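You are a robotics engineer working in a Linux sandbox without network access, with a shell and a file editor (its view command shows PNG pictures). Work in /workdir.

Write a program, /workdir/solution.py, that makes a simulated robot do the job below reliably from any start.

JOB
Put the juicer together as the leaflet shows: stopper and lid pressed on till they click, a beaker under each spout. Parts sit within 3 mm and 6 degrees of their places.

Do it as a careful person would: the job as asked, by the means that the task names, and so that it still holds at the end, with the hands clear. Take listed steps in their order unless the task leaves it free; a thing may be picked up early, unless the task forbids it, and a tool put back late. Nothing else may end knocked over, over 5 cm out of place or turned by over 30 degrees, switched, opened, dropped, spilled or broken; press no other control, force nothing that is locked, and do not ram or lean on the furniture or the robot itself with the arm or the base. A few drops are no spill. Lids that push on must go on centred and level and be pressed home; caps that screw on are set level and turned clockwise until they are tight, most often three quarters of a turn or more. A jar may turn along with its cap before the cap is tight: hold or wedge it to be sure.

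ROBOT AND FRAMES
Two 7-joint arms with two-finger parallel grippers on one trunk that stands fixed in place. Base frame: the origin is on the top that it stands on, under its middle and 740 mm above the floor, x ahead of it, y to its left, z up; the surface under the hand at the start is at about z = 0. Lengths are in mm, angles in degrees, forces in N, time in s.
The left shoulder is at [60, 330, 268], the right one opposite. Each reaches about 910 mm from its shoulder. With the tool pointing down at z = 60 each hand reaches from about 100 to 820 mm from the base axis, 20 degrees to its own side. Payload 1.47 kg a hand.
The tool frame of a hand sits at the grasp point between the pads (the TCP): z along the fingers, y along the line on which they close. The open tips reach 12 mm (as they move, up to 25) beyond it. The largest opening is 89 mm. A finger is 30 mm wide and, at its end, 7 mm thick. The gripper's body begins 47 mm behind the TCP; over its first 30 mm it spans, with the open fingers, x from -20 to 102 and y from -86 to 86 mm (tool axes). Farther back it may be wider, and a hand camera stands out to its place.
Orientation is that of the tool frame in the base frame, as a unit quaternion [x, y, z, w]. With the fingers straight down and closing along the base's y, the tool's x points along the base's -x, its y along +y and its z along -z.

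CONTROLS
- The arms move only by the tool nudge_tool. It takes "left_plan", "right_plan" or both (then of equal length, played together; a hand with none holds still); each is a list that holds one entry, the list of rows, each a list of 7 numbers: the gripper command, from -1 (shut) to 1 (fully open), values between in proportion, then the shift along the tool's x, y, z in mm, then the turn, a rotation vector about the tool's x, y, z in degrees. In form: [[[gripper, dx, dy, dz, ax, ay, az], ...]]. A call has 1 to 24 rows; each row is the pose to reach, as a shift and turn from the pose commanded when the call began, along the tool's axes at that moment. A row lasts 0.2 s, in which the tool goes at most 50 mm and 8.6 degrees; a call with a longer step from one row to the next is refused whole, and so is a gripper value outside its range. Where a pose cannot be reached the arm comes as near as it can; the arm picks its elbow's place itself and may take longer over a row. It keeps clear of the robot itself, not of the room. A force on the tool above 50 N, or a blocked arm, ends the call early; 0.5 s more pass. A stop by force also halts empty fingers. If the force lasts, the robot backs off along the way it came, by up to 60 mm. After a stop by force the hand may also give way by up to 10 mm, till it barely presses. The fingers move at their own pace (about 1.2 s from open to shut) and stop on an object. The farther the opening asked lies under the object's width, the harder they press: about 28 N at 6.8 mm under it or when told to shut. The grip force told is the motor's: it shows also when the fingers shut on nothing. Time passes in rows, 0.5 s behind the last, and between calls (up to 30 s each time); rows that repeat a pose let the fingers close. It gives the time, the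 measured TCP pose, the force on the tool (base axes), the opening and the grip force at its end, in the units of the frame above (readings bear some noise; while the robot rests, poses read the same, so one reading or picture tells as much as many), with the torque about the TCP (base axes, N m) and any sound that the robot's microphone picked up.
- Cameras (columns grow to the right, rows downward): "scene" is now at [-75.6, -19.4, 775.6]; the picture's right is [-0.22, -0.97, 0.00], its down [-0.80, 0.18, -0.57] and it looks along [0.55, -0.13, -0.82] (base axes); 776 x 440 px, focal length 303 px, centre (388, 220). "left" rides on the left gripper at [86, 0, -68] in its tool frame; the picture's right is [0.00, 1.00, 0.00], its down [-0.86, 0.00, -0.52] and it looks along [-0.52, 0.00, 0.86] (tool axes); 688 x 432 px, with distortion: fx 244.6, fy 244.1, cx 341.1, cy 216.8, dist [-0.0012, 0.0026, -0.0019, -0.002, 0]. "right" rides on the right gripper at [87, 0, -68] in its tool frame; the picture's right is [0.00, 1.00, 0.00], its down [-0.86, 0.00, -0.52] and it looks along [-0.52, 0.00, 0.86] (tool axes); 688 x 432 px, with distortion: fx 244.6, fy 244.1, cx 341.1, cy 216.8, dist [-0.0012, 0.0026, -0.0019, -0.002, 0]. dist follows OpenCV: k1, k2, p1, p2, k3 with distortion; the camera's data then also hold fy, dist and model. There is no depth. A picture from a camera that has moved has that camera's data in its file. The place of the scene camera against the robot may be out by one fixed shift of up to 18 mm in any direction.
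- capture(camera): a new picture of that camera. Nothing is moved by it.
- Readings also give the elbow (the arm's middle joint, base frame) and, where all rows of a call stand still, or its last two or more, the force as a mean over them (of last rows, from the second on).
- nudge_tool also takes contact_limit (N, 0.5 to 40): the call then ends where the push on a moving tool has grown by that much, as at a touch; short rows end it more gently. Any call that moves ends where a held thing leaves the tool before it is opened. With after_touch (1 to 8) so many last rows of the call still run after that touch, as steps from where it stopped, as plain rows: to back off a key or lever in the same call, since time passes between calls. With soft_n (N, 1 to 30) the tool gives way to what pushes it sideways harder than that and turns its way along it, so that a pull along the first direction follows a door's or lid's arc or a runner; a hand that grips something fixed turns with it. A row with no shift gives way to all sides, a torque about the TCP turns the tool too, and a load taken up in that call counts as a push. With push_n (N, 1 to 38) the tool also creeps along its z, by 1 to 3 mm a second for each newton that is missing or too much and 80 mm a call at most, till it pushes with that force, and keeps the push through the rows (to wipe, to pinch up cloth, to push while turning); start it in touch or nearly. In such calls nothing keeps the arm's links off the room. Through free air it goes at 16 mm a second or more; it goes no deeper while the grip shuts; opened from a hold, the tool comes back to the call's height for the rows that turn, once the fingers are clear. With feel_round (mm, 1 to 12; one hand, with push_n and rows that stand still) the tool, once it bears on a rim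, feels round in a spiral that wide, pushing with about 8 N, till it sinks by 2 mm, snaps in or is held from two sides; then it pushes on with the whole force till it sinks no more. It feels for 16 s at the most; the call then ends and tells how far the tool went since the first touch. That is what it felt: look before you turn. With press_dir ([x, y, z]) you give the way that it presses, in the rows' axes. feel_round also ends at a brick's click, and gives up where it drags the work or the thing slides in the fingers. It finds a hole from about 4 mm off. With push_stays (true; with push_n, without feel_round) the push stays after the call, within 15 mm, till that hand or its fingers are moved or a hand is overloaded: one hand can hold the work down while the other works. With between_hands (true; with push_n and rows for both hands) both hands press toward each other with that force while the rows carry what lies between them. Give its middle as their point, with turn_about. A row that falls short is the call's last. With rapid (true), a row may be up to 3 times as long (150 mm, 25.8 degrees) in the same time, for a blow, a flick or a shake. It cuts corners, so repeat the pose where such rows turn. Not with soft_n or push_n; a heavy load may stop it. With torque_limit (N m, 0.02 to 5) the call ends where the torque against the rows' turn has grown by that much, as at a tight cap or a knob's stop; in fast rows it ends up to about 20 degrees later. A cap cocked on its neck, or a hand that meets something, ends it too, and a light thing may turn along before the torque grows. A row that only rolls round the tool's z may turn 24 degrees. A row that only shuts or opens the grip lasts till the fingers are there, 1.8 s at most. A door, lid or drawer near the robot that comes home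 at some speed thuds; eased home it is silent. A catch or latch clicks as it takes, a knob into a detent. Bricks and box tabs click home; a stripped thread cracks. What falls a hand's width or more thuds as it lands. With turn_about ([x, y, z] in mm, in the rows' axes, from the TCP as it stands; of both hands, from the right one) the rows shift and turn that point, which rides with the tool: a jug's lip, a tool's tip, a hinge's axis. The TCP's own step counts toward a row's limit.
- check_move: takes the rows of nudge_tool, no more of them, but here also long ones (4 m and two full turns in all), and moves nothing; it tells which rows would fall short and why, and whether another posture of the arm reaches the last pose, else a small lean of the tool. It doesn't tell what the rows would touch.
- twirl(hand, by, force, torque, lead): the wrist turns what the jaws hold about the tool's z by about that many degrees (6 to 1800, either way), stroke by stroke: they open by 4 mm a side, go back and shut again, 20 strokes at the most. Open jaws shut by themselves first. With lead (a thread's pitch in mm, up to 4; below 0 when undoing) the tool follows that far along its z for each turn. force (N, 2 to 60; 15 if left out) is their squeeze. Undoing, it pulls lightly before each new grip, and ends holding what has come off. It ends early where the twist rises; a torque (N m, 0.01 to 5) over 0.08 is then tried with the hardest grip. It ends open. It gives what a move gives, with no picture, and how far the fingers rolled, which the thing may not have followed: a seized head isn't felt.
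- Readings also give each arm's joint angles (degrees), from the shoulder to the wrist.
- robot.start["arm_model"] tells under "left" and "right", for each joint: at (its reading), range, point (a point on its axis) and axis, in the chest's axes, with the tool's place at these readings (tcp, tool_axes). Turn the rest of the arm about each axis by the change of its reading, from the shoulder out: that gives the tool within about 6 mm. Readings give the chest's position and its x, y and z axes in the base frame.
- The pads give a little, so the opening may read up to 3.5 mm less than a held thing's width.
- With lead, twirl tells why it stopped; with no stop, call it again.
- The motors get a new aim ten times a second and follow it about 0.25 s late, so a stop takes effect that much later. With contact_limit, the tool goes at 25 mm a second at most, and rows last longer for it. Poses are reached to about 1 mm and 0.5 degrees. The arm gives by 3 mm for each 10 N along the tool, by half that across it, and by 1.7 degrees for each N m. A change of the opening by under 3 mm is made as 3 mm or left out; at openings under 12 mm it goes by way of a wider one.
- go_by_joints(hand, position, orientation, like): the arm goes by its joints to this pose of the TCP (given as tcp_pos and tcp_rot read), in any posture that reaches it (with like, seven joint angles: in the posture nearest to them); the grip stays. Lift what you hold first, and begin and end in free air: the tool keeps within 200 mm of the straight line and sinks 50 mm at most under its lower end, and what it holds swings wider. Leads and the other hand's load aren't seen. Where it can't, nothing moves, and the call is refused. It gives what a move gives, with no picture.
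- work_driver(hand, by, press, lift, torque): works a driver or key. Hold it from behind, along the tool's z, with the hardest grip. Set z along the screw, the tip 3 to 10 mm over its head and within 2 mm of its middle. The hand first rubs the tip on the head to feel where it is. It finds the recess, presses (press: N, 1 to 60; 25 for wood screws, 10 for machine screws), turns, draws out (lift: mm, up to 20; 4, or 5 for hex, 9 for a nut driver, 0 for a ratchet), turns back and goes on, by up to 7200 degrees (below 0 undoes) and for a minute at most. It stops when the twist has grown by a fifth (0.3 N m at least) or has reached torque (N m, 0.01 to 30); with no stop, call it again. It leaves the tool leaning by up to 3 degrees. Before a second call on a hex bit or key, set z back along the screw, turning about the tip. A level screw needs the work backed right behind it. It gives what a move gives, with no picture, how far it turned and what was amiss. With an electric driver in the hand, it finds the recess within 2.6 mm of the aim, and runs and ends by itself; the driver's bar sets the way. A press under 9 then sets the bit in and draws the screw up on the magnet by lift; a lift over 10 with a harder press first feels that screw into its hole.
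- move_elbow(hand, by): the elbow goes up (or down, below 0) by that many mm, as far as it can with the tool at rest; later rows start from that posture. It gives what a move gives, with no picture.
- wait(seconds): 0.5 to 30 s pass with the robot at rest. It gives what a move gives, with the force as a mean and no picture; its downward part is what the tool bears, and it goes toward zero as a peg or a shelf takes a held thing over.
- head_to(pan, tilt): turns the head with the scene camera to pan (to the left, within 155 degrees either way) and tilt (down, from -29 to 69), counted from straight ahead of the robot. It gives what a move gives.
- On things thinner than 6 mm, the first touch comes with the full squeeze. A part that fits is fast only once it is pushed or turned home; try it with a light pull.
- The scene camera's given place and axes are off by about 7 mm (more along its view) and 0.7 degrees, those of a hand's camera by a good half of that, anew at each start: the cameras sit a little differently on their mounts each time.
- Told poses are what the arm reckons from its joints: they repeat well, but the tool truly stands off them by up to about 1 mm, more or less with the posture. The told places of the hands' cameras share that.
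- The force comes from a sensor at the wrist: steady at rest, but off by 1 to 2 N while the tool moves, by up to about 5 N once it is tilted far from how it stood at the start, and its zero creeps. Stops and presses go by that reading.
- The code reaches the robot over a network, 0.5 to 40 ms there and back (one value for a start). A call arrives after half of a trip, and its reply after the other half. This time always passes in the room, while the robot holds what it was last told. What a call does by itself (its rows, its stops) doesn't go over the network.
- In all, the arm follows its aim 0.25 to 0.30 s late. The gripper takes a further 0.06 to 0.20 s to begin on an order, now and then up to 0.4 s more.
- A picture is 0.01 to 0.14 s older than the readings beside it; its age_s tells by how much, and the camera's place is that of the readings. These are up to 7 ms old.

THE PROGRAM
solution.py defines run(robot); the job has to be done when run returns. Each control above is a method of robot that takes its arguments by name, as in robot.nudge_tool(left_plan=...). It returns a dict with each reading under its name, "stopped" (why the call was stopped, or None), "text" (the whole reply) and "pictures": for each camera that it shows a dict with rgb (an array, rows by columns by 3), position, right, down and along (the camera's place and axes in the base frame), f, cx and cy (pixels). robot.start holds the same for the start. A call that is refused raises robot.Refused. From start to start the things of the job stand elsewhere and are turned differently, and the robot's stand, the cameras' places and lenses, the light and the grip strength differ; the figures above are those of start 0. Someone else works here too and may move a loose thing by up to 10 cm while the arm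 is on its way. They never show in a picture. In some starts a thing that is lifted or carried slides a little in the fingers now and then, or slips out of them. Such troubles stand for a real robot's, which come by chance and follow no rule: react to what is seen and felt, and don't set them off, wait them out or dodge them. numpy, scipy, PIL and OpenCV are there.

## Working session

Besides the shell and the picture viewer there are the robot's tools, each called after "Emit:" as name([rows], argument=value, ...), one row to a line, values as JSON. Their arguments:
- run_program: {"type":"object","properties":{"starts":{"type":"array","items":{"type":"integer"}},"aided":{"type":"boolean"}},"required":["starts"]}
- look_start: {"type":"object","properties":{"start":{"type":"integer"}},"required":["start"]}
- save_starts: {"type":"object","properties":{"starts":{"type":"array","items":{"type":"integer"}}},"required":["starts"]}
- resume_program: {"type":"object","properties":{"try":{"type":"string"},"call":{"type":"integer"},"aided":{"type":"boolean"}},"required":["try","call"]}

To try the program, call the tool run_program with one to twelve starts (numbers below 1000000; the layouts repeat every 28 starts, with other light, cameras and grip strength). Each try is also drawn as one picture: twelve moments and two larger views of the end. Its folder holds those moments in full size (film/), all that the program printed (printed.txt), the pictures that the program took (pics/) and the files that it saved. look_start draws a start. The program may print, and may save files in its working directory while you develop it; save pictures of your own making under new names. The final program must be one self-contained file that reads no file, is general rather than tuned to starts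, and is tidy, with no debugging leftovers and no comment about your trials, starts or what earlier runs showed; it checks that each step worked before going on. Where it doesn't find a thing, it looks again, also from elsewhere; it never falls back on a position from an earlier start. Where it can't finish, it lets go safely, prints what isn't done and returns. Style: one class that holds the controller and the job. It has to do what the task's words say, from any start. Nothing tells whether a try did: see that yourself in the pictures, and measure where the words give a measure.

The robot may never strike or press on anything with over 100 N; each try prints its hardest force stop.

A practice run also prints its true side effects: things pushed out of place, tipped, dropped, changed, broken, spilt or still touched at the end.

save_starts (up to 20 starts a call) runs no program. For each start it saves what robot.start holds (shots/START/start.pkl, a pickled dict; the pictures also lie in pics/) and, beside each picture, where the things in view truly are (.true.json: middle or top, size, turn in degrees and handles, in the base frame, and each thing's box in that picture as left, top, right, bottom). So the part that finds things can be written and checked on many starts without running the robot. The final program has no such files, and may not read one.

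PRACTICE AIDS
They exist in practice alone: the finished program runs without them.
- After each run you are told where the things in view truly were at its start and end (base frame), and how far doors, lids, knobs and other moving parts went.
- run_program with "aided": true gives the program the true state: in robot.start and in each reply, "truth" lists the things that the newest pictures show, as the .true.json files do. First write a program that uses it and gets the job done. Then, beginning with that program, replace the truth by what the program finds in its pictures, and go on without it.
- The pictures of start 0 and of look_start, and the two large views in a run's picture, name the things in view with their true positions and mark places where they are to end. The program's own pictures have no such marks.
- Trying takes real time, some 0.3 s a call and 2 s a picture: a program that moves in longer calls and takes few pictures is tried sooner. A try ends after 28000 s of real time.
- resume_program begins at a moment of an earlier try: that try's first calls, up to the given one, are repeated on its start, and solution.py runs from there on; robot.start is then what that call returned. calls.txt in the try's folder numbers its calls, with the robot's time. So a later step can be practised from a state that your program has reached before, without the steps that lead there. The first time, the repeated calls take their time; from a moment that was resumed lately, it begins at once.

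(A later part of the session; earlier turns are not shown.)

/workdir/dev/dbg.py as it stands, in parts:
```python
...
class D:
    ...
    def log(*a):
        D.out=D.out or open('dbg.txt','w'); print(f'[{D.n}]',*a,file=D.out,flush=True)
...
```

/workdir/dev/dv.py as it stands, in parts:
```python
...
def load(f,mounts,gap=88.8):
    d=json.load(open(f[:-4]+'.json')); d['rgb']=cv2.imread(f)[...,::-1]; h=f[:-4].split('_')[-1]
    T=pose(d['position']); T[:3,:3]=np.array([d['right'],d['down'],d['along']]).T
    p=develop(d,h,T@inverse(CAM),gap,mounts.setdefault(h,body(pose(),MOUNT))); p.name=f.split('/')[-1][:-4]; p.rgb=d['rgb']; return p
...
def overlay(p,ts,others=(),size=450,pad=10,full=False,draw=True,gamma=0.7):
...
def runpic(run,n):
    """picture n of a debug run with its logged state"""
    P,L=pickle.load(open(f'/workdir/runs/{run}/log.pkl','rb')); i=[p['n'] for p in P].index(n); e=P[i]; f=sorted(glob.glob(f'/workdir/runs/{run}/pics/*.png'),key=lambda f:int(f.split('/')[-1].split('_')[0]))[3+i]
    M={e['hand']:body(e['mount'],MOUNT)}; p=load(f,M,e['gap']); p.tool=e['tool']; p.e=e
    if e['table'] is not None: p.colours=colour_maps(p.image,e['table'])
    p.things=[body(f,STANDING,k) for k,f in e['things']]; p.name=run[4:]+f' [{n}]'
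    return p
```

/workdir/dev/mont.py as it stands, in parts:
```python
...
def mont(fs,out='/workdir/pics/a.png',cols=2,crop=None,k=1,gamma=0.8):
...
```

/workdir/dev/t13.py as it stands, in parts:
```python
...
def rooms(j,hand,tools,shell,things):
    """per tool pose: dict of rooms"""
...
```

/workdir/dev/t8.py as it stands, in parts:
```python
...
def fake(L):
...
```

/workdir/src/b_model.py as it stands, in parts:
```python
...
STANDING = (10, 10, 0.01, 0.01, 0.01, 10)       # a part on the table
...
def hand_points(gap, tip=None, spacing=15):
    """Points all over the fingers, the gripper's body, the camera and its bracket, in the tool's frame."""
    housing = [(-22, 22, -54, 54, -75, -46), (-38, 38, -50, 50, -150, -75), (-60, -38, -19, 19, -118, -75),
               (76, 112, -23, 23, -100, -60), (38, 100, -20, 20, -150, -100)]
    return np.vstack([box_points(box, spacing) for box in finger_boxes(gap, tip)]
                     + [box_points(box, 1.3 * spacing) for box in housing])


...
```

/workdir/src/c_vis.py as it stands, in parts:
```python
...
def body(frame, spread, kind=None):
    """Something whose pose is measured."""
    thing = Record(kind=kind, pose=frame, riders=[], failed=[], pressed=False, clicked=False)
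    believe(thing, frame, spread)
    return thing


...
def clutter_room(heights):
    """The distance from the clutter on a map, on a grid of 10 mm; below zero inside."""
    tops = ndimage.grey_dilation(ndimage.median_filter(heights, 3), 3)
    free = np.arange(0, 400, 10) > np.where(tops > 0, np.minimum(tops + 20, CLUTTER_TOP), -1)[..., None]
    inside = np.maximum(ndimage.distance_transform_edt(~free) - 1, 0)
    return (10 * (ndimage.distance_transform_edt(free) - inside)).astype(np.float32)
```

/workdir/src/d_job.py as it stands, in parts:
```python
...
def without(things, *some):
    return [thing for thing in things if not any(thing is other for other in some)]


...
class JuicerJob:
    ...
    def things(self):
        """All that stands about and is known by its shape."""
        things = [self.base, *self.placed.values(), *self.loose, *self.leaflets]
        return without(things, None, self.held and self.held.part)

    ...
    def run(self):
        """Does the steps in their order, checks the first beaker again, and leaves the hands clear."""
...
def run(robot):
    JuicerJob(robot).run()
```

```bash
cd /workdir
grep -n "" runs/016_start62/dbg.txt | sed -n '1,400p' | grep -v "  press\|   stop \|slid 0" | awk 'length<220' | sed -n '60,260p' | cut -c1-170
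```

```text
75:[102] track cage r [102] fit 0.80 w 2004 [ 0.7 -0.1 -0.  -0.   0.   0.9]
76:[105] track cage r [105] fit 0.77 w 2175 [0.3 0.4 0.  0.  0.  0.2]
77:[113] held cage gap 6.4 steady 0.77 [ 0.8  0.1  0.2  0.1 -0.1 -0.2]
79:[113] carry cage 5.0 turn 0 [ 0.  0. 28.] [ 0.  0. 28.]
80:[117] held cage gap 6.4 steady 0.78 [ 0.2  0.1  0.3  0.2 -0.   0. ]
82:[117] track base+ r [117] fit 0.84 w 2385 [ 1.4  0.3  0.  -0.  -0.   0.1]
83:[117] track bowl r [117] fit 0.78 w 1176 [ 0.4 -0.   0.   0.  -0.  -0. ]
84:[121] set cage aside (0, 0) short [0.5 0.2 0.7] [0.0, 0.4, 0.8]
85:[126] track base+ r [126] fit 0.83 w 2139 [-0.3  0.1  0.  -0.  -0.   0.1]
86:[126] track cage r [126] fit 0.83 w 1837 [0.3 0.6 0.1 0.2 0.1 0.1]
87:[126] sits cage 1 [0.6 0.5 0.1] tilt 0.2 turn 0.0
88:[126] == done cage clock 199.8 real 447 cpu 46
89:[126]    base [222.6 134.3] 42.41
90:[126] plan strainer taking [0. 2.] setting [5.4 5.4]
91:[126]   -> right 5.4 lean 0 True
92:[130] track strainer r [130] fit 0.67 w 1032 [ 0.8  0.3  0.   0.  -0.   0. ]
93:[133] track strainer r [133] fit 0.52 w 1064 [-0.   0.3  0.   0.  -0.   0. ]
94:[141] held strainer gap 6.0 steady 0.88 [ 0.2  0.1  0.5  0.2 -0.2 -0. ]
96:[141] carry strainer 6.0 turn 300 [ 0.  0. 29.] [ 0.  0. 29.]
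97:[144] held strainer gap 6.0 steady 0.87 [-0.1  0.1  0.1 -0.3  0.2  0. ]
99:[144] track base+ r [144] fit 0.78 w 2941 [ 0.2 -0.3  0.   0.   0.   0.1]
100:[144] track bowl r [144] fit 0.80 w 876 [-0.4  0.2 -0.   0.  -0.   0.2]
101:[148] set strainer aside (0, 0) short [0.4 0.7 0.1] [-0.2, 0.3, 0.5]
102:[153] track base+ r [153] fit 0.81 w 2668 [-0.1 -0.2  0.  -0.   0.   0. ]
103:[153] track strainer r [153] fit 0.91 w 1041 [ 0.3  0.9  0.5  0.3 -0.1  0. ]
104:[153] sits strainer 1 [1.  0.4 0.5] tilt 0.3 turn -60.0
105:[153] == done strainer clock 237.7 real 505 cpu 50
106:[153]    base [223. 134.] 42.51
107:[153] plan auger taking [12.2  8.5] setting [0. 0.]
108:[153]   -> left 8.8 lean 15 True
109:[158] track auger l [158] fit 0.88 w 340 [ 1.   0.4  0.  -0.   0.   0. ]
110:[161] track auger l [161] fit 0.83 w 378 [ 0.1 -0.2  0.  -0.   0.   0. ]
111:[169] held auger gap 17.7 steady 0.80 [-0.5  0.4  0.2  0.1  0.1 -0. ]
113:[169] carry auger 0.0 turn 15 [ 0. -0. 37.] [ 0. -0. 37.]
114:[172] held auger gap 17.7 steady 0.68 [ 0.1  0.7  0.1  0.5 -0.  -0. ]
115:[172] held auger gap 17.7 SLID 0.77 [ 0.5  1.5 -0.3 -0.4  0.6  2.8]
116:[172] track base+ l [172] fit 0.83 w 2276 [ 0.4  0.7 -0.  -0.   0.   0.1]
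117:[174] held auger gap 17.7 steady 0.72 [-0.1 -0.4  0.2 -0.2 -0.1 -0. ]
119:[174] track base+ l [174] fit 0.83 w 2293 [ 0.  -0.3 -0.   0.   0.   0.1]
120:[178] set auger aside (0, 0) short [-0.3 -0.2  0.5] [0.4, -0.3, -1.9]
121:[183] track base+ l [183] fit 0.87 w 2611 [ 0.2  0.1  0.  -0.   0.   0.1]
122:[183] track auger l [183] fit 0.75 w 324 [-0.1 -1.   0.7 -0.2 -0.1 -0. ]
123:[183] sits auger 1 [-0.1 -1.1  0.7] tilt 0.2 turn 14.9
124:[183] == done auger clock 282.2 real 568 cpu 52
125:[183]    base [223.2 134.7] 42.69
126:[183] plan lid taking [2.  0.2] setting [0. 0.]
127:[183]   -> left 0.5 lean -15 True
128:[186] track lid l [186] fit 0.73 w 1066 [-0.1  0.2  0.  -0.  -0.  -1.5]
129:[189] track lid l [189] fit 0.70 w 1090 [-0.1 -0.1  0.  -0.  -0.  -0.7]
130:[197] held lid gap 48.1 steady 0.52 [-0.5 -0.4  0.2  0.9 -0.3 -0.3]
131:[197] held lid gap 48.1 SLID 0.68 [-1.   1.   0.6  0.6 -1.6 -4.5]
132:[197] carry lid 0.0 turn 0 [ 0.  0. 48.] [ 0.  0. 48.]
133:[200] held lid gap 48.1 steady 0.63 [-0.2  0.   0.4 -0.2 -0.5  0.5]
134:[200] held lid gap 48.1 SLID 0.67 [ 3.4  1.  -0.5 -0.9  0.4  0.1]
135:[200] track base+ l [200] fit 0.69 w 1717 [-0.9 -1.  -0.   0.   0.   0. ]
136:[200] track bowl l [200] fit 0.73 w 421 [ 0.5  0.1  0.  -0.   0.   0. ]
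137:[203] set lid aside (0, 0) short [ 0.5 -0.3 14.5] [0.5, 0.1, -1.4]
138:[206] held lid gap 47.6 steady 0.67 [-0.9  0.3  0.2 -0.4  0.1 -0.3]
140:[206] carry lid 0.0 turn 0 [ 0.  0. 48.] [ 0.  0. 48.]
141:[210] held lid gap 47.6 steady 0.63 [-0.   0.1  0.1 -0.2  0.   0.3]
143:[210] track base+ l [210] fit 0.67 w 1597 [-0.5 -0.1 -0.  -0.  -0.   0. ]
144:[210] track bowl l [210] fit 0.75 w 400 [ 0.5  0.   0.  -0.   0.   0. ]
145:[213] set lid aside (0, 0) short [ 0.4  0.5 14.4] [1.3, 0.7, -1.5]
146:[216] held lid gap 47.6 steady 0.64 [ 0.1 -0.1  0.1 -0.2  0.3  0.1]
147:[216] held lid gap 47.6 SLID 0.68 [-2.7 -0.6  0.6  0.1 -0.6 -0.5]
148:[216] carry lid 0.0 turn 0 [ 0.  0. 48.] [ 0.  0. 48.]
149:[220] held lid gap 47.6 steady 0.68 [-0.1  0.  -0.2  0.1 -0.1  0.1]
151:[220] track base+ l [220] fit 0.71 w 1510 [-0.2  0.2 -0.  -0.   0.  -0. ]
152:[220] track bowl l [220] fit 0.77 w 364 [ 0.1 -0.   0.  -0.   0.   0. ]
153:[224] set lid aside (1.5, 0) short [ 0.3  0.6 15.3] [0.5, 0.2, -1.6]
154:[228] held lid gap 47.6 steady 0.69 [-0.5  0.   0.3 -0.1  0.1  0.1]
156:[228] carry lid 0.0 turn 0 [ 0.  0. 48.] [ 0.  0. 48.]
157:[232] held lid gap 47.6 steady 0.67 [ 0.1 -0.1 -0.1 -0.1  0.   0. ]
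159:[232] track base+ l [232] fit 0.71 w 1439 [ 0.2  0.2  0.  -0.   0.  -0. ]
160:[232] track bowl l [232] fit 0.80 w 349 [ 0.1 -0.1  0.  -0.   0.   0. ]
161:[236] set lid aside (-1.5, 0) short [ 1.1  0.4 17.5] [1.8, 0.8, -1.1]
162:[240] held lid gap 47.6 steady 0.66 [-0.2  0.   0.1  0.2  0.1  0.2]
164:[240] carry lid 0.0 turn 0 [ 0.  0. 48.] [ 0.  0. 48.]
165:[244] held lid gap 47.6 steady 0.67 [-0.1  0.2  0.1  0.1 -0.   0.1]
167:[244] track base+ l [244] fit 0.68 w 1402 [-0.  -0.5  0.  -0.   0.  -0. ]
168:[244] track bowl l [244] fit 0.84 w 314 [ 0.1 -0.   0.  -0.   0.   0. ]
169:[248] set lid aside (0, 1.5) short [ 0.4 -0.3 16.1] [0.0, -0.2, -1.7]
170:[252] held lid gap 47.6 steady 0.66 [ 0.2 -0.1 -0.2 -0.3  0.3 -0.1]
172:[252] carry lid 0.0 turn 0 [ 0.  0. 48.] [ 0.  0. 48.]
173:[256] held lid gap 47.6 steady 0.66 [ 0.1 -0.2  0.2  0.2 -0.2  0.1]
175:[256] track base+ l [256] fit 0.69 w 1372 [-0.3  0.2  0.  -0.   0.  -0. ]
176:[256] track bowl l [256] fit 0.82 w 301 [ 0.1 -0.   0.  -0.   0.   0. ]
177:[260] set lid aside (0, -1.5) short [ 0.4 -0.4 22.4] [-0.1, -0.3, -1.7]
178:[263] TROUBLE the lid does not go into its place
179:[264] held lid gap 47.6 steady 0.65 [-0.1 -0.2 -0.1 -0.   0.   0. ]
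181:[264] carry lid 0.0 turn 0 [ 0.  0. 48.] [ 0.  0. 48.]
182:[268] held lid gap 47.6 steady 0.74 [ 0.3  0.1 -0.1  0.5 -0.1  1. ]
184:[272] set lid aside (0, 0) short [ 0.5 -0.   2.3] [-0.2, -0.5, -2.0]
185:[283] recognise lid 0.68@[299.1 -80.1  57.5]t0
186:[283] plan lid taking [2. 0.] setting [0. 0.]
187:[283]   -> left 0.0 lean 0 True
188:[286] track lid l [286] fit 0.63 w 1023 [-0.3  0.5  0.   0.   0.   1.6]
189:[289] track lid l [289] fit 0.67 w 1045 [ 0.4  0.4  0.  -0.   0.  -0.9]
190:[297] held lid gap 48.1 steady 0.67 [-0.2  0.1  0.8 -0.2 -0.2 -0.4]
192:[297] carry lid 0.0 turn 0 [ 0.  0. 48.] [ 0.  0. 48.]
193:[301] held lid gap 48.1 steady 0.64 [ 0.2  0.5  0.2 -0.1  0.3 -0.3]
194:[301] held lid gap 48.1 SLID 0.73 [ 2.4  0.  -0.9  0.4 -1.2  8.8]
195:[301] track base+ l [301] fit 0.83 w 870 [ 0.3  0.9 -0.   0.  -0.   0. ]
196:[301] track bowl l [301] fit 0.85 w 419 [-0.2 -0.3 -0.   0.  -0.  -0.2]
197:[301] carry lid 0.0 turn 0 [ 0.  0. 48.] [ 0.  0. 48.]
198:[305] held lid gap 48.1 steady 0.68 [-0.2  0.1  0.1 -0.  -0.  -0.1]
200:[305] track base+ l [305] fit 0.83 w 813 [-0.1  0.2 -0.   0.  -0.  -0. ]
201:[305] track bowl l [305] fit 0.84 w 343 [ 0.1 -0.1 -0.   0.  -0.  -0.1]
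202:[308] set lid aside (0, 0) short [ 0.2 -0.3 20.6] [-0.3, -0.4, -1.9]
203:[311] held lid gap 48.1 steady 0.70 [-0.2 -0.1  0.5  0.5 -0.2  0. ]
205:[311] carry lid 0.0 turn 0 [ 0.  0. 48.] [ 0.  0. 48.]
206:[315] held lid gap 48.1 steady 0.67 [-0.3  0.4  0.4  0.1 -0.   0.2]
208:[315] track base+ l [315] fit 0.83 w 741 [ 0.2  0.1 -0.   0.  -0.  -0. ]
209:[315] track bowl l [315] fit 0.86 w 276 [ 0.2 -0.1 -0.  -0.   0.  -0. ]
210:[318] set lid aside (0, 0) short [ 0.3 -0.5 21.7] [-0.2, -0.5, -0.9]
211:[321] held lid gap 48.1 steady 0.67 [-0.1 -0.2 -0.2 -0.1  0.  -0.2]
213:[321] carry lid 0.0 turn 0 [ 0.  0. 48.] [ 0.  0. 48.]
214:[325] held lid gap 48.1 steady 0.68 [ 0.  -0.2  0.1  0.1 -0.  -0.2]
216:[325] track base+ l [325] fit 0.84 w 760 [ 0.  -0.1 -0.   0.   0.  -0. ]
217:[325] track bowl l [325] fit 0.85 w 288 [ 0.  -0.1 -0.  -0.  -0.  -0. ]
218:[329] set lid aside (1.5, 0) short [ 0.3 -0.3 21.6] [-0.2, 0.0, -1.0]
219:[333] held lid gap 48.1 steady 0.67 [ 0.1 -0.2  0.  -0.   0.   0.1]
221:[333] carry lid 0.0 turn 0 [ 0.  0. 48.] [ 0.  0. 48.]
222:[337] held lid gap 48.1 steady 0.69 [-0.2  0.2  0.   0.1 -0.   0.1]
224:[337] track base+ l [337] fit 0.83 w 790 [ 0.3  0.4 -0.   0.   0.  -0. ]
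225:[337] track bowl l [337] fit 0.83 w 327 [ 0.  0. -0.  0. -0. -0.]
226:[341] set lid aside (-1.5, 0) short [ 0.3 -0.8 21.9] [-0.2, 0.2, -0.9]
227:[345] held lid gap 48.1 steady 0.67 [ 0.  -0.3 -0.1 -0.1  0.  -0.1]
229:[345] carry lid 0.0 turn 0 [ 0.  0. 48.] [ 0.  0. 48.]
230:[349] held lid gap 48.1 steady 0.66 [ 0.2  0.   0.1 -0.1  0.   0.2]
231:[349] held lid gap 48.1 SLID 0.70 [-0.4  0.6 -0.3 -0.3  0.  -1.3]
232:[349] track base+ l [349] fit 0.85 w 746 [-0.4 -0.3 -0.   0.  -0.  -0. ]
233:[349] track bowl l [349] fit 0.86 w 295 [-0.1 -0.1 -0.  -0.  -0.  -0. ]
234:[353] set lid aside (0, 1.5) short [-0.1 -0.5 21. ] [-0.1, 0.0, -1.7]
235:[357] held lid gap 48.1 steady 0.74 [-0.3  0.4  0.3 -0.1 -0.1 -0.3]
237:[357] carry lid 0.0 turn 0 [ 0.  0. 48.] [ 0.  0. 48.]
238:[361] held lid gap 48.1 steady 0.75 [-0.3  0.   0.3 -0.1 -0.1 -0.3]
240:[361] track base+ l [361] fit 0.82 w 773 [ 0.3 -0.1 -0.   0.   0.  -0. ]
241:[361] track bowl l [361] fit 0.83 w 318 [ 0.2 -0.1 -0.   0.   0.  -0. ]
242:[365] set lid aside (0, -1.5) short [ 0.6 -0.5 20.8] [-0.1, 0.0, -1.6]
243:[368] TROUBLE the lid does not go into its place
244:[369] held lid gap 48.1 steady 0.71 [-0.1 -0.2 -0.2 -0.   0.  -0.3]
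246:[369] carry lid 0.0 turn 0 [ 0.  0. 48.] [ 0.  0. 48.]
247:[373] held lid gap 48.1 steady 0.68 [-0.3 -0.3  0.5 -0.  -0.1 -0.1]
249:[377] set lid aside (0, 0) short [-0.4 -0.3  2.2] [-0.2, -0.2, -2.1]
250:[388] recognise lid 0.66@[300.5 -82.6  57.5]t0
251:[388] plan lid taking [2. 0.] setting [0. 0.]
252:[388]   -> left 0.0 lean 0 True
253:[391] track lid l [391] fit 0.66 w 1022 [-0.2  0.2  0.  -0.   0.   1.2]
254:[394] track lid l [394] fit 0.03 w 1042 [-6.7 -3.6 -0.  -0.  -0.   3.3]
255:[396] recognise lid 0.48@[242.  -64.1  57.5]t0
256:[403] recognise lid 0.65@[241.6 -65.5  57.5]t0
257:[403] plan lid taking [2. 0.] setting [0. 0.]
258:[403]   -> left 0.0 lean 0 True
259:[406] track lid l [406] fit 0.60 w 1017 [ 0.3  1.1 -0.  -0.  -0.   2.1]
260:[409] track lid l [409] fit 0.63 w 1048 [ 0.3  0.2 -0.  -0.   0.   0.1]
261:[417] held lid gap 48.1 steady 0.64 [-0.4 -0.1  0.5 -0.6  0.1 -0.2]
262:[417] held lid gap 48.1 SLID 0.73 [-1.8  0.5  1.3 -1.2 -1.2  1.6]
263:[417] carry lid 0.0 turn 0 [ 0.  0. 48.] [ 0.  0. 48.]
264:[421] held lid gap 48.1 steady 0.73 [ 0.5  0.6  0.1  0.1 -0.   0.2]
266:[421] track base+ l [421] fit 0.85 w 859 [-0.5 -0.1 -0.   0.  -0.   0. ]
267:[421] track bowl l [421] fit 0.85 w 411 [-0.2 -0.1 -0.   0.  -0.   0. ]
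268:[425] set lid aside (0, 0) short [-0.2  0.1  7.3] [-0.1, -0.5, -2.1]
269:[430] track base+ l [430] fit 0.84 w 620 [ 0.5 -0.2 -0.   0.   0.  -0. ]
270:[430] track lid l [430] fit 0.71 w 1006 [-0.5  0.3  0.1 -0.8 -1.1  1.9]
271:[430] sits lid 1 [-1.   0.5  0.1] tilt 1.4 turn 1.9
272:[436] heard snap
273:[436] press_on 0.9
274:[438] == done lid clock 592.7 real 1193 cpu 85
275:[438]    base [222.4 133.8] 42.58
276:[438] plan pusher taking [3.1 0.3] setting [1.2 1.2]
277:[438]   -> left 1.6 lean -15 True
278:[442] track pusher l [442] fit 0.61 w 359 [-0.7 -0.5 -0.   0.  -0.   0. ]
279:[445] track pusher l [445] fit 0.59 w 414 [-0.1  0.2 -0.  -0.   0.  -0. ]
280:[453] held pusher gap 49.2 steady 0.55 [ 0.6  0.2  0.4  0.4 -0.6  0. ]
281:[453] held pusher gap 49.2 SLID 0.66 [ 3.   0.8 -0.4  1.7  0.4  1.7]
282:[453] carry pusher 1.9 turn 0 [ 0.  0. 34.] [ 0.  0. 34.]
283:[456] held pusher gap 49.2 steady 0.64 [ 0.4  0.1 -0.1 -0.3  0.  -0. ]
285:[456] track base+ l [456] fit 0.72 w 1992 [-1.5 -0.1 -0.  -0.  -0.   0. ]
286:[456] track lid l [456] fit 0.62 w 896 [-0.5  0.2  0.  -0.   0.  -0.1]
287:[460] set pusher aside (0, 0) short [-1.3  0.7  0.5] [-2.5, 1.3, 0.8]
288:[465] track base+ l [465] fit 0.79 w 1724 [ 0.3 -0.2 -0.  -0.  -0.   0. ]
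289:[465] track pusher l [465] fit 0.79 w 277 [-0.4  1.4 -0.5 -0.6 -0.   0. ]
290:[465] sits pusher 1 [-0.7  1.7 -0.5] tilt 0.6 turn -0.0
291:[465] == done pusher clock 627.2 real 1270 cpu 88
292:[465]    base [221.8 132.8] 42.59
293:[465] plan beaker taking [309.6   7.1] setting [65.7  4. ]
294:[465]   -> left 11.5 lean -30 True
295:[470] track beaker l [470] fit 0.79 w 600 [-0.9  0.3  0.   0.  -0.   0. ]
296:[473] track beaker l [473] fit 0.84 w 532 [ 0.5  0.5  0.  -0.   0.   0. ]
297:[481] held beaker gap 55.9 steady 0.70 [ 0.3  0.4 -0.1  0.7  0.1 -0. ]
298:[481] held beaker gap 55.9 SLID 0.80 [ 0.3  2.2 -0.1  0.1  0.5  0.3]
299:[481] carry beaker 3.0 turn 150 [29.5 46.4  6. ] [ 0.  0. 40.]
300:[483] held beaker gap 55.9 steady 0.70 [ 0.6 -0.3 -0.3 -0.9 -0.2  0. ]
301:[483] held beaker gap 55.9 SLID 0.83 [ 0.1 -1.9 -0.2 -0.3  0.1  3.2]
302:[483] track base+ l [483] fit 0.53 w 408 [ 0.1 -0.5  0.   0.   0.   0. ]
303:[485] held beaker gap 55.9 steady 0.81 [-0.5 -0.2 -0.3  0.1  0.1  0. ]
305:[485] track base+ l [485] fit 0.53 w 353 [-0.1  0.1  0.  -0.   0.  -0. ]
306:[489] set beaker aside (0, 0) short [-0.4  0.3  0.7] [0.9, -0.2, 0.8]
307:[501] track base+ l [498] fit 0.67 w 1776 [-0.3  0.5  0.   0.   0.   0. ]
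308:[501] track beaker l [498] fit 0.45 w 422 [ 2.4  0.1 -0.   0.   0.   0. ]
```

View /workdir/runs/016_start62/film.png

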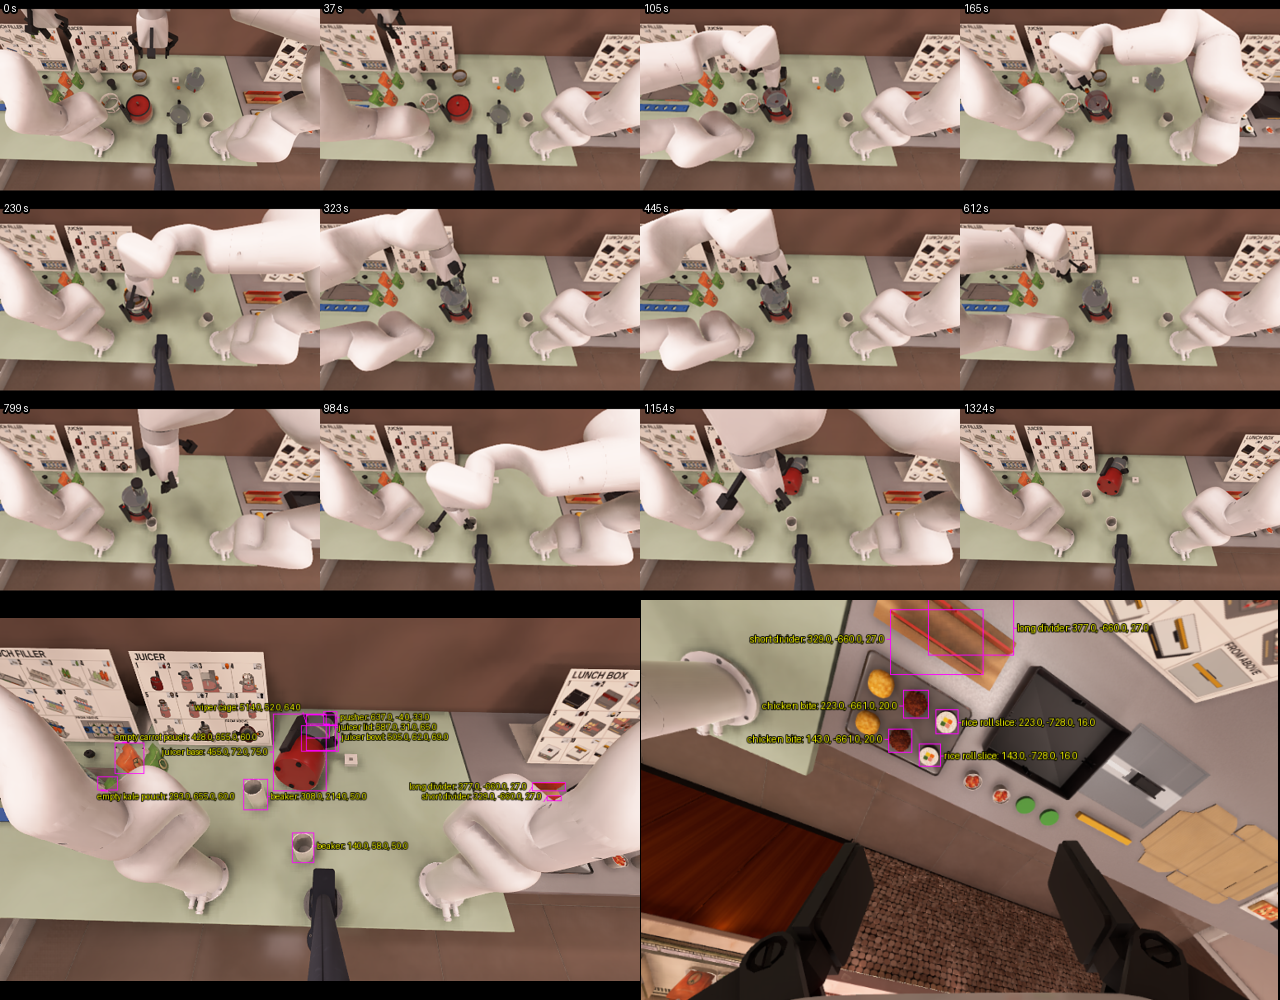

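```bash
cd /workdir; cat > dev/lg.sh <<'E'
#!/bin/bash
# lg.sh run from to : compact log
awk -v a=$2 -v b=$3 '{n=substr($1,2)+0} n>=a && n<=b' runs/$1/dbg.txt | grep -v "  press\|   stop \|slid 0\|  base \[" | sed -e 's/  */ /g; s/-0\. /0 /g; s/-0\.\]/0]/g; s/ 0\. / 0 /g; s/ 0\. / 0 /g' | cut -c1-${4:-150}
E
chmod +x dev/lg.sh; dev/lg.sh 016_start62 501 720 | head -90
```

```text
[501] track base+ l [498] fit 0.67 w 1776 [-0.3 0.5 0 0 0 0 ]
[501] track beaker l [498] fit 0.45 w 422 [ 2.4 0.1 0 0 0 0 ]
[501] track base+ l [501] fit 0.59 w 1561 [ 0.6 -0.9 0 0 0 0 ]
[501] track beaker l [501] fit 0.45 w 422 [-1.1 0.3 0 0 0 0 ]
[501] sits beaker 2 [-1.7 0.6 0 ] tilt 0.0 turn 150.0
[501] push left 105.5 [1.7 0.7]
[501] plan beaker taking [15.4 4.2] setting [65.7 4. ]
[501] -> left 8.2 lean -30 True
[505] track beaker l [505] fit 0.68 w 606 [-0.2 -0.3 0 0 0 0 ]
[508] track beaker l [508] fit 0.62 w 590 [ 0.1 0.5 0 0 0 0 ]
[516] held beaker gap 55.7 steady 0.79 [-0.4 -0.3 0.4 -0.1 0.4 0 ]
[516] carry beaker 3.0 turn 150 [29.5 46.4 6. ] [ 0 0 40.]
[520] held beaker gap 55.7 steady 0.78 [-0.3 0 0 0.1 0.1 0 ]
[520] track base+ l [520] fit 0.53 w 431 [0.2 0.2 0 0 0 0 ]
[524] set beaker aside (0, 0) short [-0.1 -0.3 0.7] [0.7, -0.2, 0.9]
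[536] track base+ l [533] fit 0.66 w 1776 [-0.7 0.6 0 0 0 0 ]
[536] track beaker l [533] fit 0.46 w 426 [ 2. 0.6 0 0 0 0 ]
[536] track base+ l [536] fit 0.59 w 1583 [ 0.7 -0.7 0 0 0 0 ]
[536] track beaker l [536] fit 0.56 w 418 [-1. 0.2 0 0 0 0 ]
[536] sits beaker 2 [-1.3 -0.2 0 ] tilt 0.0 turn 150.0
[536] == done beaker clock 721.7 real 1416 cpu 95
[536] plan beaker taking [3.1 3.5] setting [ 19.3 209.7]
[536] -> right 22.4 lean -30 True
[542] track beaker r [542] fit 0.80 w 600 [0.2 1.5 0 0 0 0 ]
[545] track beaker r [545] fit 0.67 w 588 [-0.3 -0.6 0 0 0 0 ]
[553] held beaker gap 55.9 steady 0.83 [ 0.2 -0.4 0.2 -0.1 0.1 0 ]
[553] carry beaker 18.3 turn 165 [-12. -19.1 44.9] [ 0 0 40.]
[553] route right 114.5 0 0
[555] held beaker gap 55.9 steady 0.82 [ 0 0.1 -0.1 0.3 0.3 0 ]
[555] held beaker gap 55.9 SLID 0.91 [ 1. 0.3 0.2 0.6 1.3 -0.5]
[555] track base+ r [555] fit 0.52 w 580 [-0.3 0.9 0 0 0 0 ]
[558] set beaker aside (0, 0) short [ -8.5 -13.2 30.6] [-0.8, -0.4, -0.8]
[561] held beaker gap 55.9 steady 0.88 [-0.1 -0.2 0.1 0 0 0 ]
[561] carry beaker 20.0 turn 165 [-12.7 -19.7 44.4] [ 0 0 40.]
[561] route right 123.2 0 0
[563] held beaker gap 55.9 steady 0.88 [-0.1 -0.1 0 -0.2 0 0 ]
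[563] track base+ r [563] fit 0.57 w 623 [ 1.5 -0.9 0 0 0 0 ]
[566] set beaker aside (0, 0) short [ -9. -13.9 30.4] [0.8, 0.0, -3.9]
[567] heard pop
[569] held beaker gap 55.9 steady 0.88 [ 0.2 0 0.2 0.3 0.1 0 ]
[569] carry beaker 19.3 turn 165 [-12.8 -19.7 44.4] [ 0 0 40.]
[569] route right 121.7 0 0
[571] held beaker gap 55.9 steady 0.87 [ 0 -0.2 -0.2 0 0 0 ]
[571] track base+ r [571] fit 0.55 w 625 [0.3 0.1 0 0 0 0 ]
[575] set beaker aside (1.5, 0) short [-10.8 -14.4 32.5] [-1.9, -1.1, -1.3]
[579] held beaker gap 55.9 steady 0.86 [0 -0.2 0.2 -0.1 -0.1 0 ]
[579] carry beaker 19.6 turn 165 [-12.7 -19.7 44.4] [ 0 0 40.]
[579] route right 121.5 0 0
[581] held beaker gap 55.9 steady 0.85 [ 0 -0.1 -0.1 0 0 0 ]
[581] track base+ r [581] fit 0.55 w 613 [-1.3 1. 0 0 0 0 ]
[586] set beaker aside (-1.5, 0) short [0.2 0.5 1.4] [-0.1, -0.3, 1.4]
[590] route right 159.6 1 3
[599] track base+ r [595] fit 0.72 w 1721 [ 1.1 0.8 0 0 0 0 ]
[599] track beaker r [595] fit 0.81 w 389 [ 2.1 -1.8 0 0 0 0 ]
[599] track base+ r [599] fit 0.67 w 2028 [ 0.3 -1.1 0 0 0 0 ]
[599] track beaker r [599] fit 0.80 w 399 [ 0.4 0.9 0 0 0 0 ]
[599] sits beaker 2 [-3.1 1.5 0 ] tilt 0.0 turn 165.0
[599] push right 102.5 [3.3 0.9]
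[599] plan beaker taking [ 23.5 197.9] setting [ 20.1 209.7]
[599] push starts [(12, 7), (13, 4), (13, 1), (14, 9), (14, 0), (14, 0), (15, 3), (16, 0)]
[599] -> right 24.5 lean -30 False
[600] route right 141.6 4 0
[603] track beaker r [603] fit 0.96 w 600 [-0.8 -0.1 0 0 0 0 ]
[606] track beaker r [606] fit 0.88 w 589 [-0.2 -0.3 0 0 0 0 ]
[614] held beaker gap 55.7 steady 0.85 [-0.3 0 -0.1 0.1 0.5 0 ]
[614] held beaker gap 55.7 SLID 0.92 [ 0.6 0.1 0 0.3 1.3 3.4]
[614] carry beaker 0.0 turn 270 [ 0 0 40.] [ 0 0 40.]
[614] route right 184.0 1 0
[616] heard thud
[617] held beaker gap 55.7 steady 0.85 [ 0.3 0.1 0.1 -0.3 -0.1 0 ]
[621] set beaker aside (0, 0) short [0.4 0.5 1.2] [0.4, 0.1, 0.6]
[632] track base+ r [629] fit 0.05 w 1427 [-1.2 1.6 0 0 0 0 ]
[632] juicer hunted False [-19.1 99.5 0 0 0 -28.6]
[632] track base+ r [632] fit -0.00 w 2102 [ 0 -3.2 0 0 0 0 ]
[632] juicer hunted False [ 7.2 -85. 0 0 0 2.8]
[632] sits beaker 0 [-20.8 -39.9 0 ] tilt 0.0 turn -132.6
[641] recognise beaker 0.84@[151.4 14.7 50. ]t0 0.09@[ 54.2 -205.6 50. ]t0
[641] push right 3.9 [-11.3 43.3]
[645] track base+ r [645] fit 0.09 w 672 [ 0.3 -0.8 0 0 0 0 ]
[645] juicer hunted False [ 93. -20.7 0 0 0 -4.3]
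[646] track beaker r [646] fit 0.77 w 337 [ 0.4 1. 0 0 0 0 ]
[660] track base+ r [656] fit 0.01 w 1713 [ 1. -1.6 0 0 0 0 ]
[660] juicer hunted False [-13.2 111.3 0 0 0 -19.9]
[660] track base+ r [660] fit 0.01 w 2009 [-0.3 -2.8 0 0 0 0 ]
[660] juicer hunted False [ 40.9 -68.1 0 0 0 5.1]
[660] sits beaker 0 [ 0 0 0] tilt 0.0 turn 62.1
[668] route right 160.8 3 0
[671] recognise beaker 0.88@[139.3 58.3 50. ]t0 0.14@[ 55.6 -183.7 50. ]t0
[671] route right 157.0 0 3
[678] track base+ r [674] fit 0.01 w 1723 [-1.8 1. 0 0 0 0 ]
```

```bash
cd /workdir; grep -h "route" runs/016_*/dbg.txt | awk '{print int($4/20)*20}' | sort -n | uniq -c | tr '\n' ' '; echo; grep -c "route .* [1-9][0-9][0-9]\." runs/016_*/dbg.txt | tr '\n' ' '; echo; grep "heard" runs/016_*/dbg.txt | grep -v snap; sed -n '556,570p' runs/016_start62/calls.txt | cut -c1-200; cd dev; cat > t19.py <<'E'
from t13 import *
def state(run,n):
    P,L=pickle.load(open(f'/workdir/runs/{run}/log.pkl','rb')); e=[p for p in P if p['n']<=n][-1]
    j=fake(int(run.split('start')[1])%28); T=[body(f,STANDING,k) for k,f in e['things']]
    j.base=[t for t in T if t.kind=='base'][0]; j.leaflets=[t for t in T if t.kind=='leaflet']; j.loose=without(T,j.base,*j.leaflets)
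    j.heights,j.wall,_,j.arms=pickle.load(open(f'/workdir/runs/{run}/map1.pkl','rb')); j.room=clutter_room(j.heights)
    return j,e,L
if __name__=='__main__':
    j,e,L=state('016_start62',556)
    for l in L:
        if 553<=l[0]<=567:
            R=rooms(j,'right',l[6][None],hand_points(56),j.things()); print(l[0],l[6][:3,3],np.array(l[4]),l[5],{k:round(float(v[0])) for k,v in R.items() if v[0]<25})
    mont([overlay(runpic('016_start62',n),[j.base],full=True,size=688,draw=False) for n in (555,561,569,595)])
E
OMP_NUM_THREADS=1 python3 t19.py
```

```text
      1 100       6 120       3 140       2 160       3 180       1 200       1 460       1 480       2 580       1 860 
runs/016_start56/dbg.txt:0 runs/016_start59/dbg.txt:2 runs/016_start60/dbg.txt:0 runs/016_start62/dbg.txt:9 runs/016_start63/dbg.txt:1 runs/016_start64/dbg.txt:1 runs/016_start69/dbg.txt:5 runs/016_start76/dbg.txt:2 runs/016_start78/dbg.txt:0 runs/016_start80/dbg.txt:0 runs/016_start81/dbg.txt:1 runs/016_start83/dbg.txt:0 
runs/016_start60/dbg.txt:[163] heard thud
runs/016_start62/dbg.txt:[567] heard pop
runs/016_start62/dbg.txt:[616] heard thud
runs/016_start78/dbg.txt:[374] heard thud
runs/016_start81/dbg.txt:[172] heard thud
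runs/016_start83/dbg.txt:[249] heard thud, thud
556 751.4 s nudge_tool
557 753.9 s nudge_tool
558 755.5 s nudge_tool
559 756.4 s nudge_tool
560 757.8 s nudge_tool
561 757.8 s capture
562 759.2 s go_by_joints
563 759.2 s capture
564 760.3 s nudge_tool
565 762.9 s nudge_tool
566 764.4 s nudge_tool
567 765.4 s nudge_tool
568 766.8 s nudge_tool
569 766.8 s capture
570 768.1 s go_by_joints
554 [125.  33. 188.] [  84.  -33.   -1.  164.  -32.   25. -129.] [0.3, 0.1, -0.8] {'h.post': 6, 'a.post': 11}
556 [123.  32. 188.] [  83.  -34.    0.  165.  -33.   24. -128.] [0.4, 0.2, -0.4] {'h.post': 5, 'a.post': 11}
557 [123.  32. 142.] [  73.  -26.    7.  167.  -43.   12. -119.] [0.6, 0.3, -0.4] {'h.bowl132': 12, 'h.post': 5, 'a.post': 11}
559 [124.  33. 143.] [  72.  -25.    8.  167.  -44.   12. -118.] [0.4, 0.2, -0.9] {'h.bowl132': 11, 'h.post': 4, 'a.post': 9}
560 [124.  33. 188.] [  82.  -34.    1.  165.  -34.   24. -127.] [0.3, 0.3, -0.5] {'h.post': 4, 'a.post': 9}
562 [122.  32. 188.] [  83.  -34.    0.  165.  -33.   24. -128.] [0.5, 0.4, -0.4] {'h.post': 5, 'a.post': 11}
564 [124.  32. 188.] [  83.  -34.   -0.  165.  -33.   24. -128.] [0.6, 0.4, -0.6] {'h.post': 6, 'a.post': 12}
565 [124.  32. 142.] [  73.  -25.    6.  167.  -43.   12. -119.] [0.7, -0.2, -0.7] {'h.bowl132': 12, 'h.post': 6, 'a.post': 11}
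567 [124.  33. 144.] [  72.  -26.    7.  167.  -44.   12. -118.] [0.4, 0.2, -0.2] {'h.bowl132': 11, 'h.post': 5, 'a.post': 11}
```

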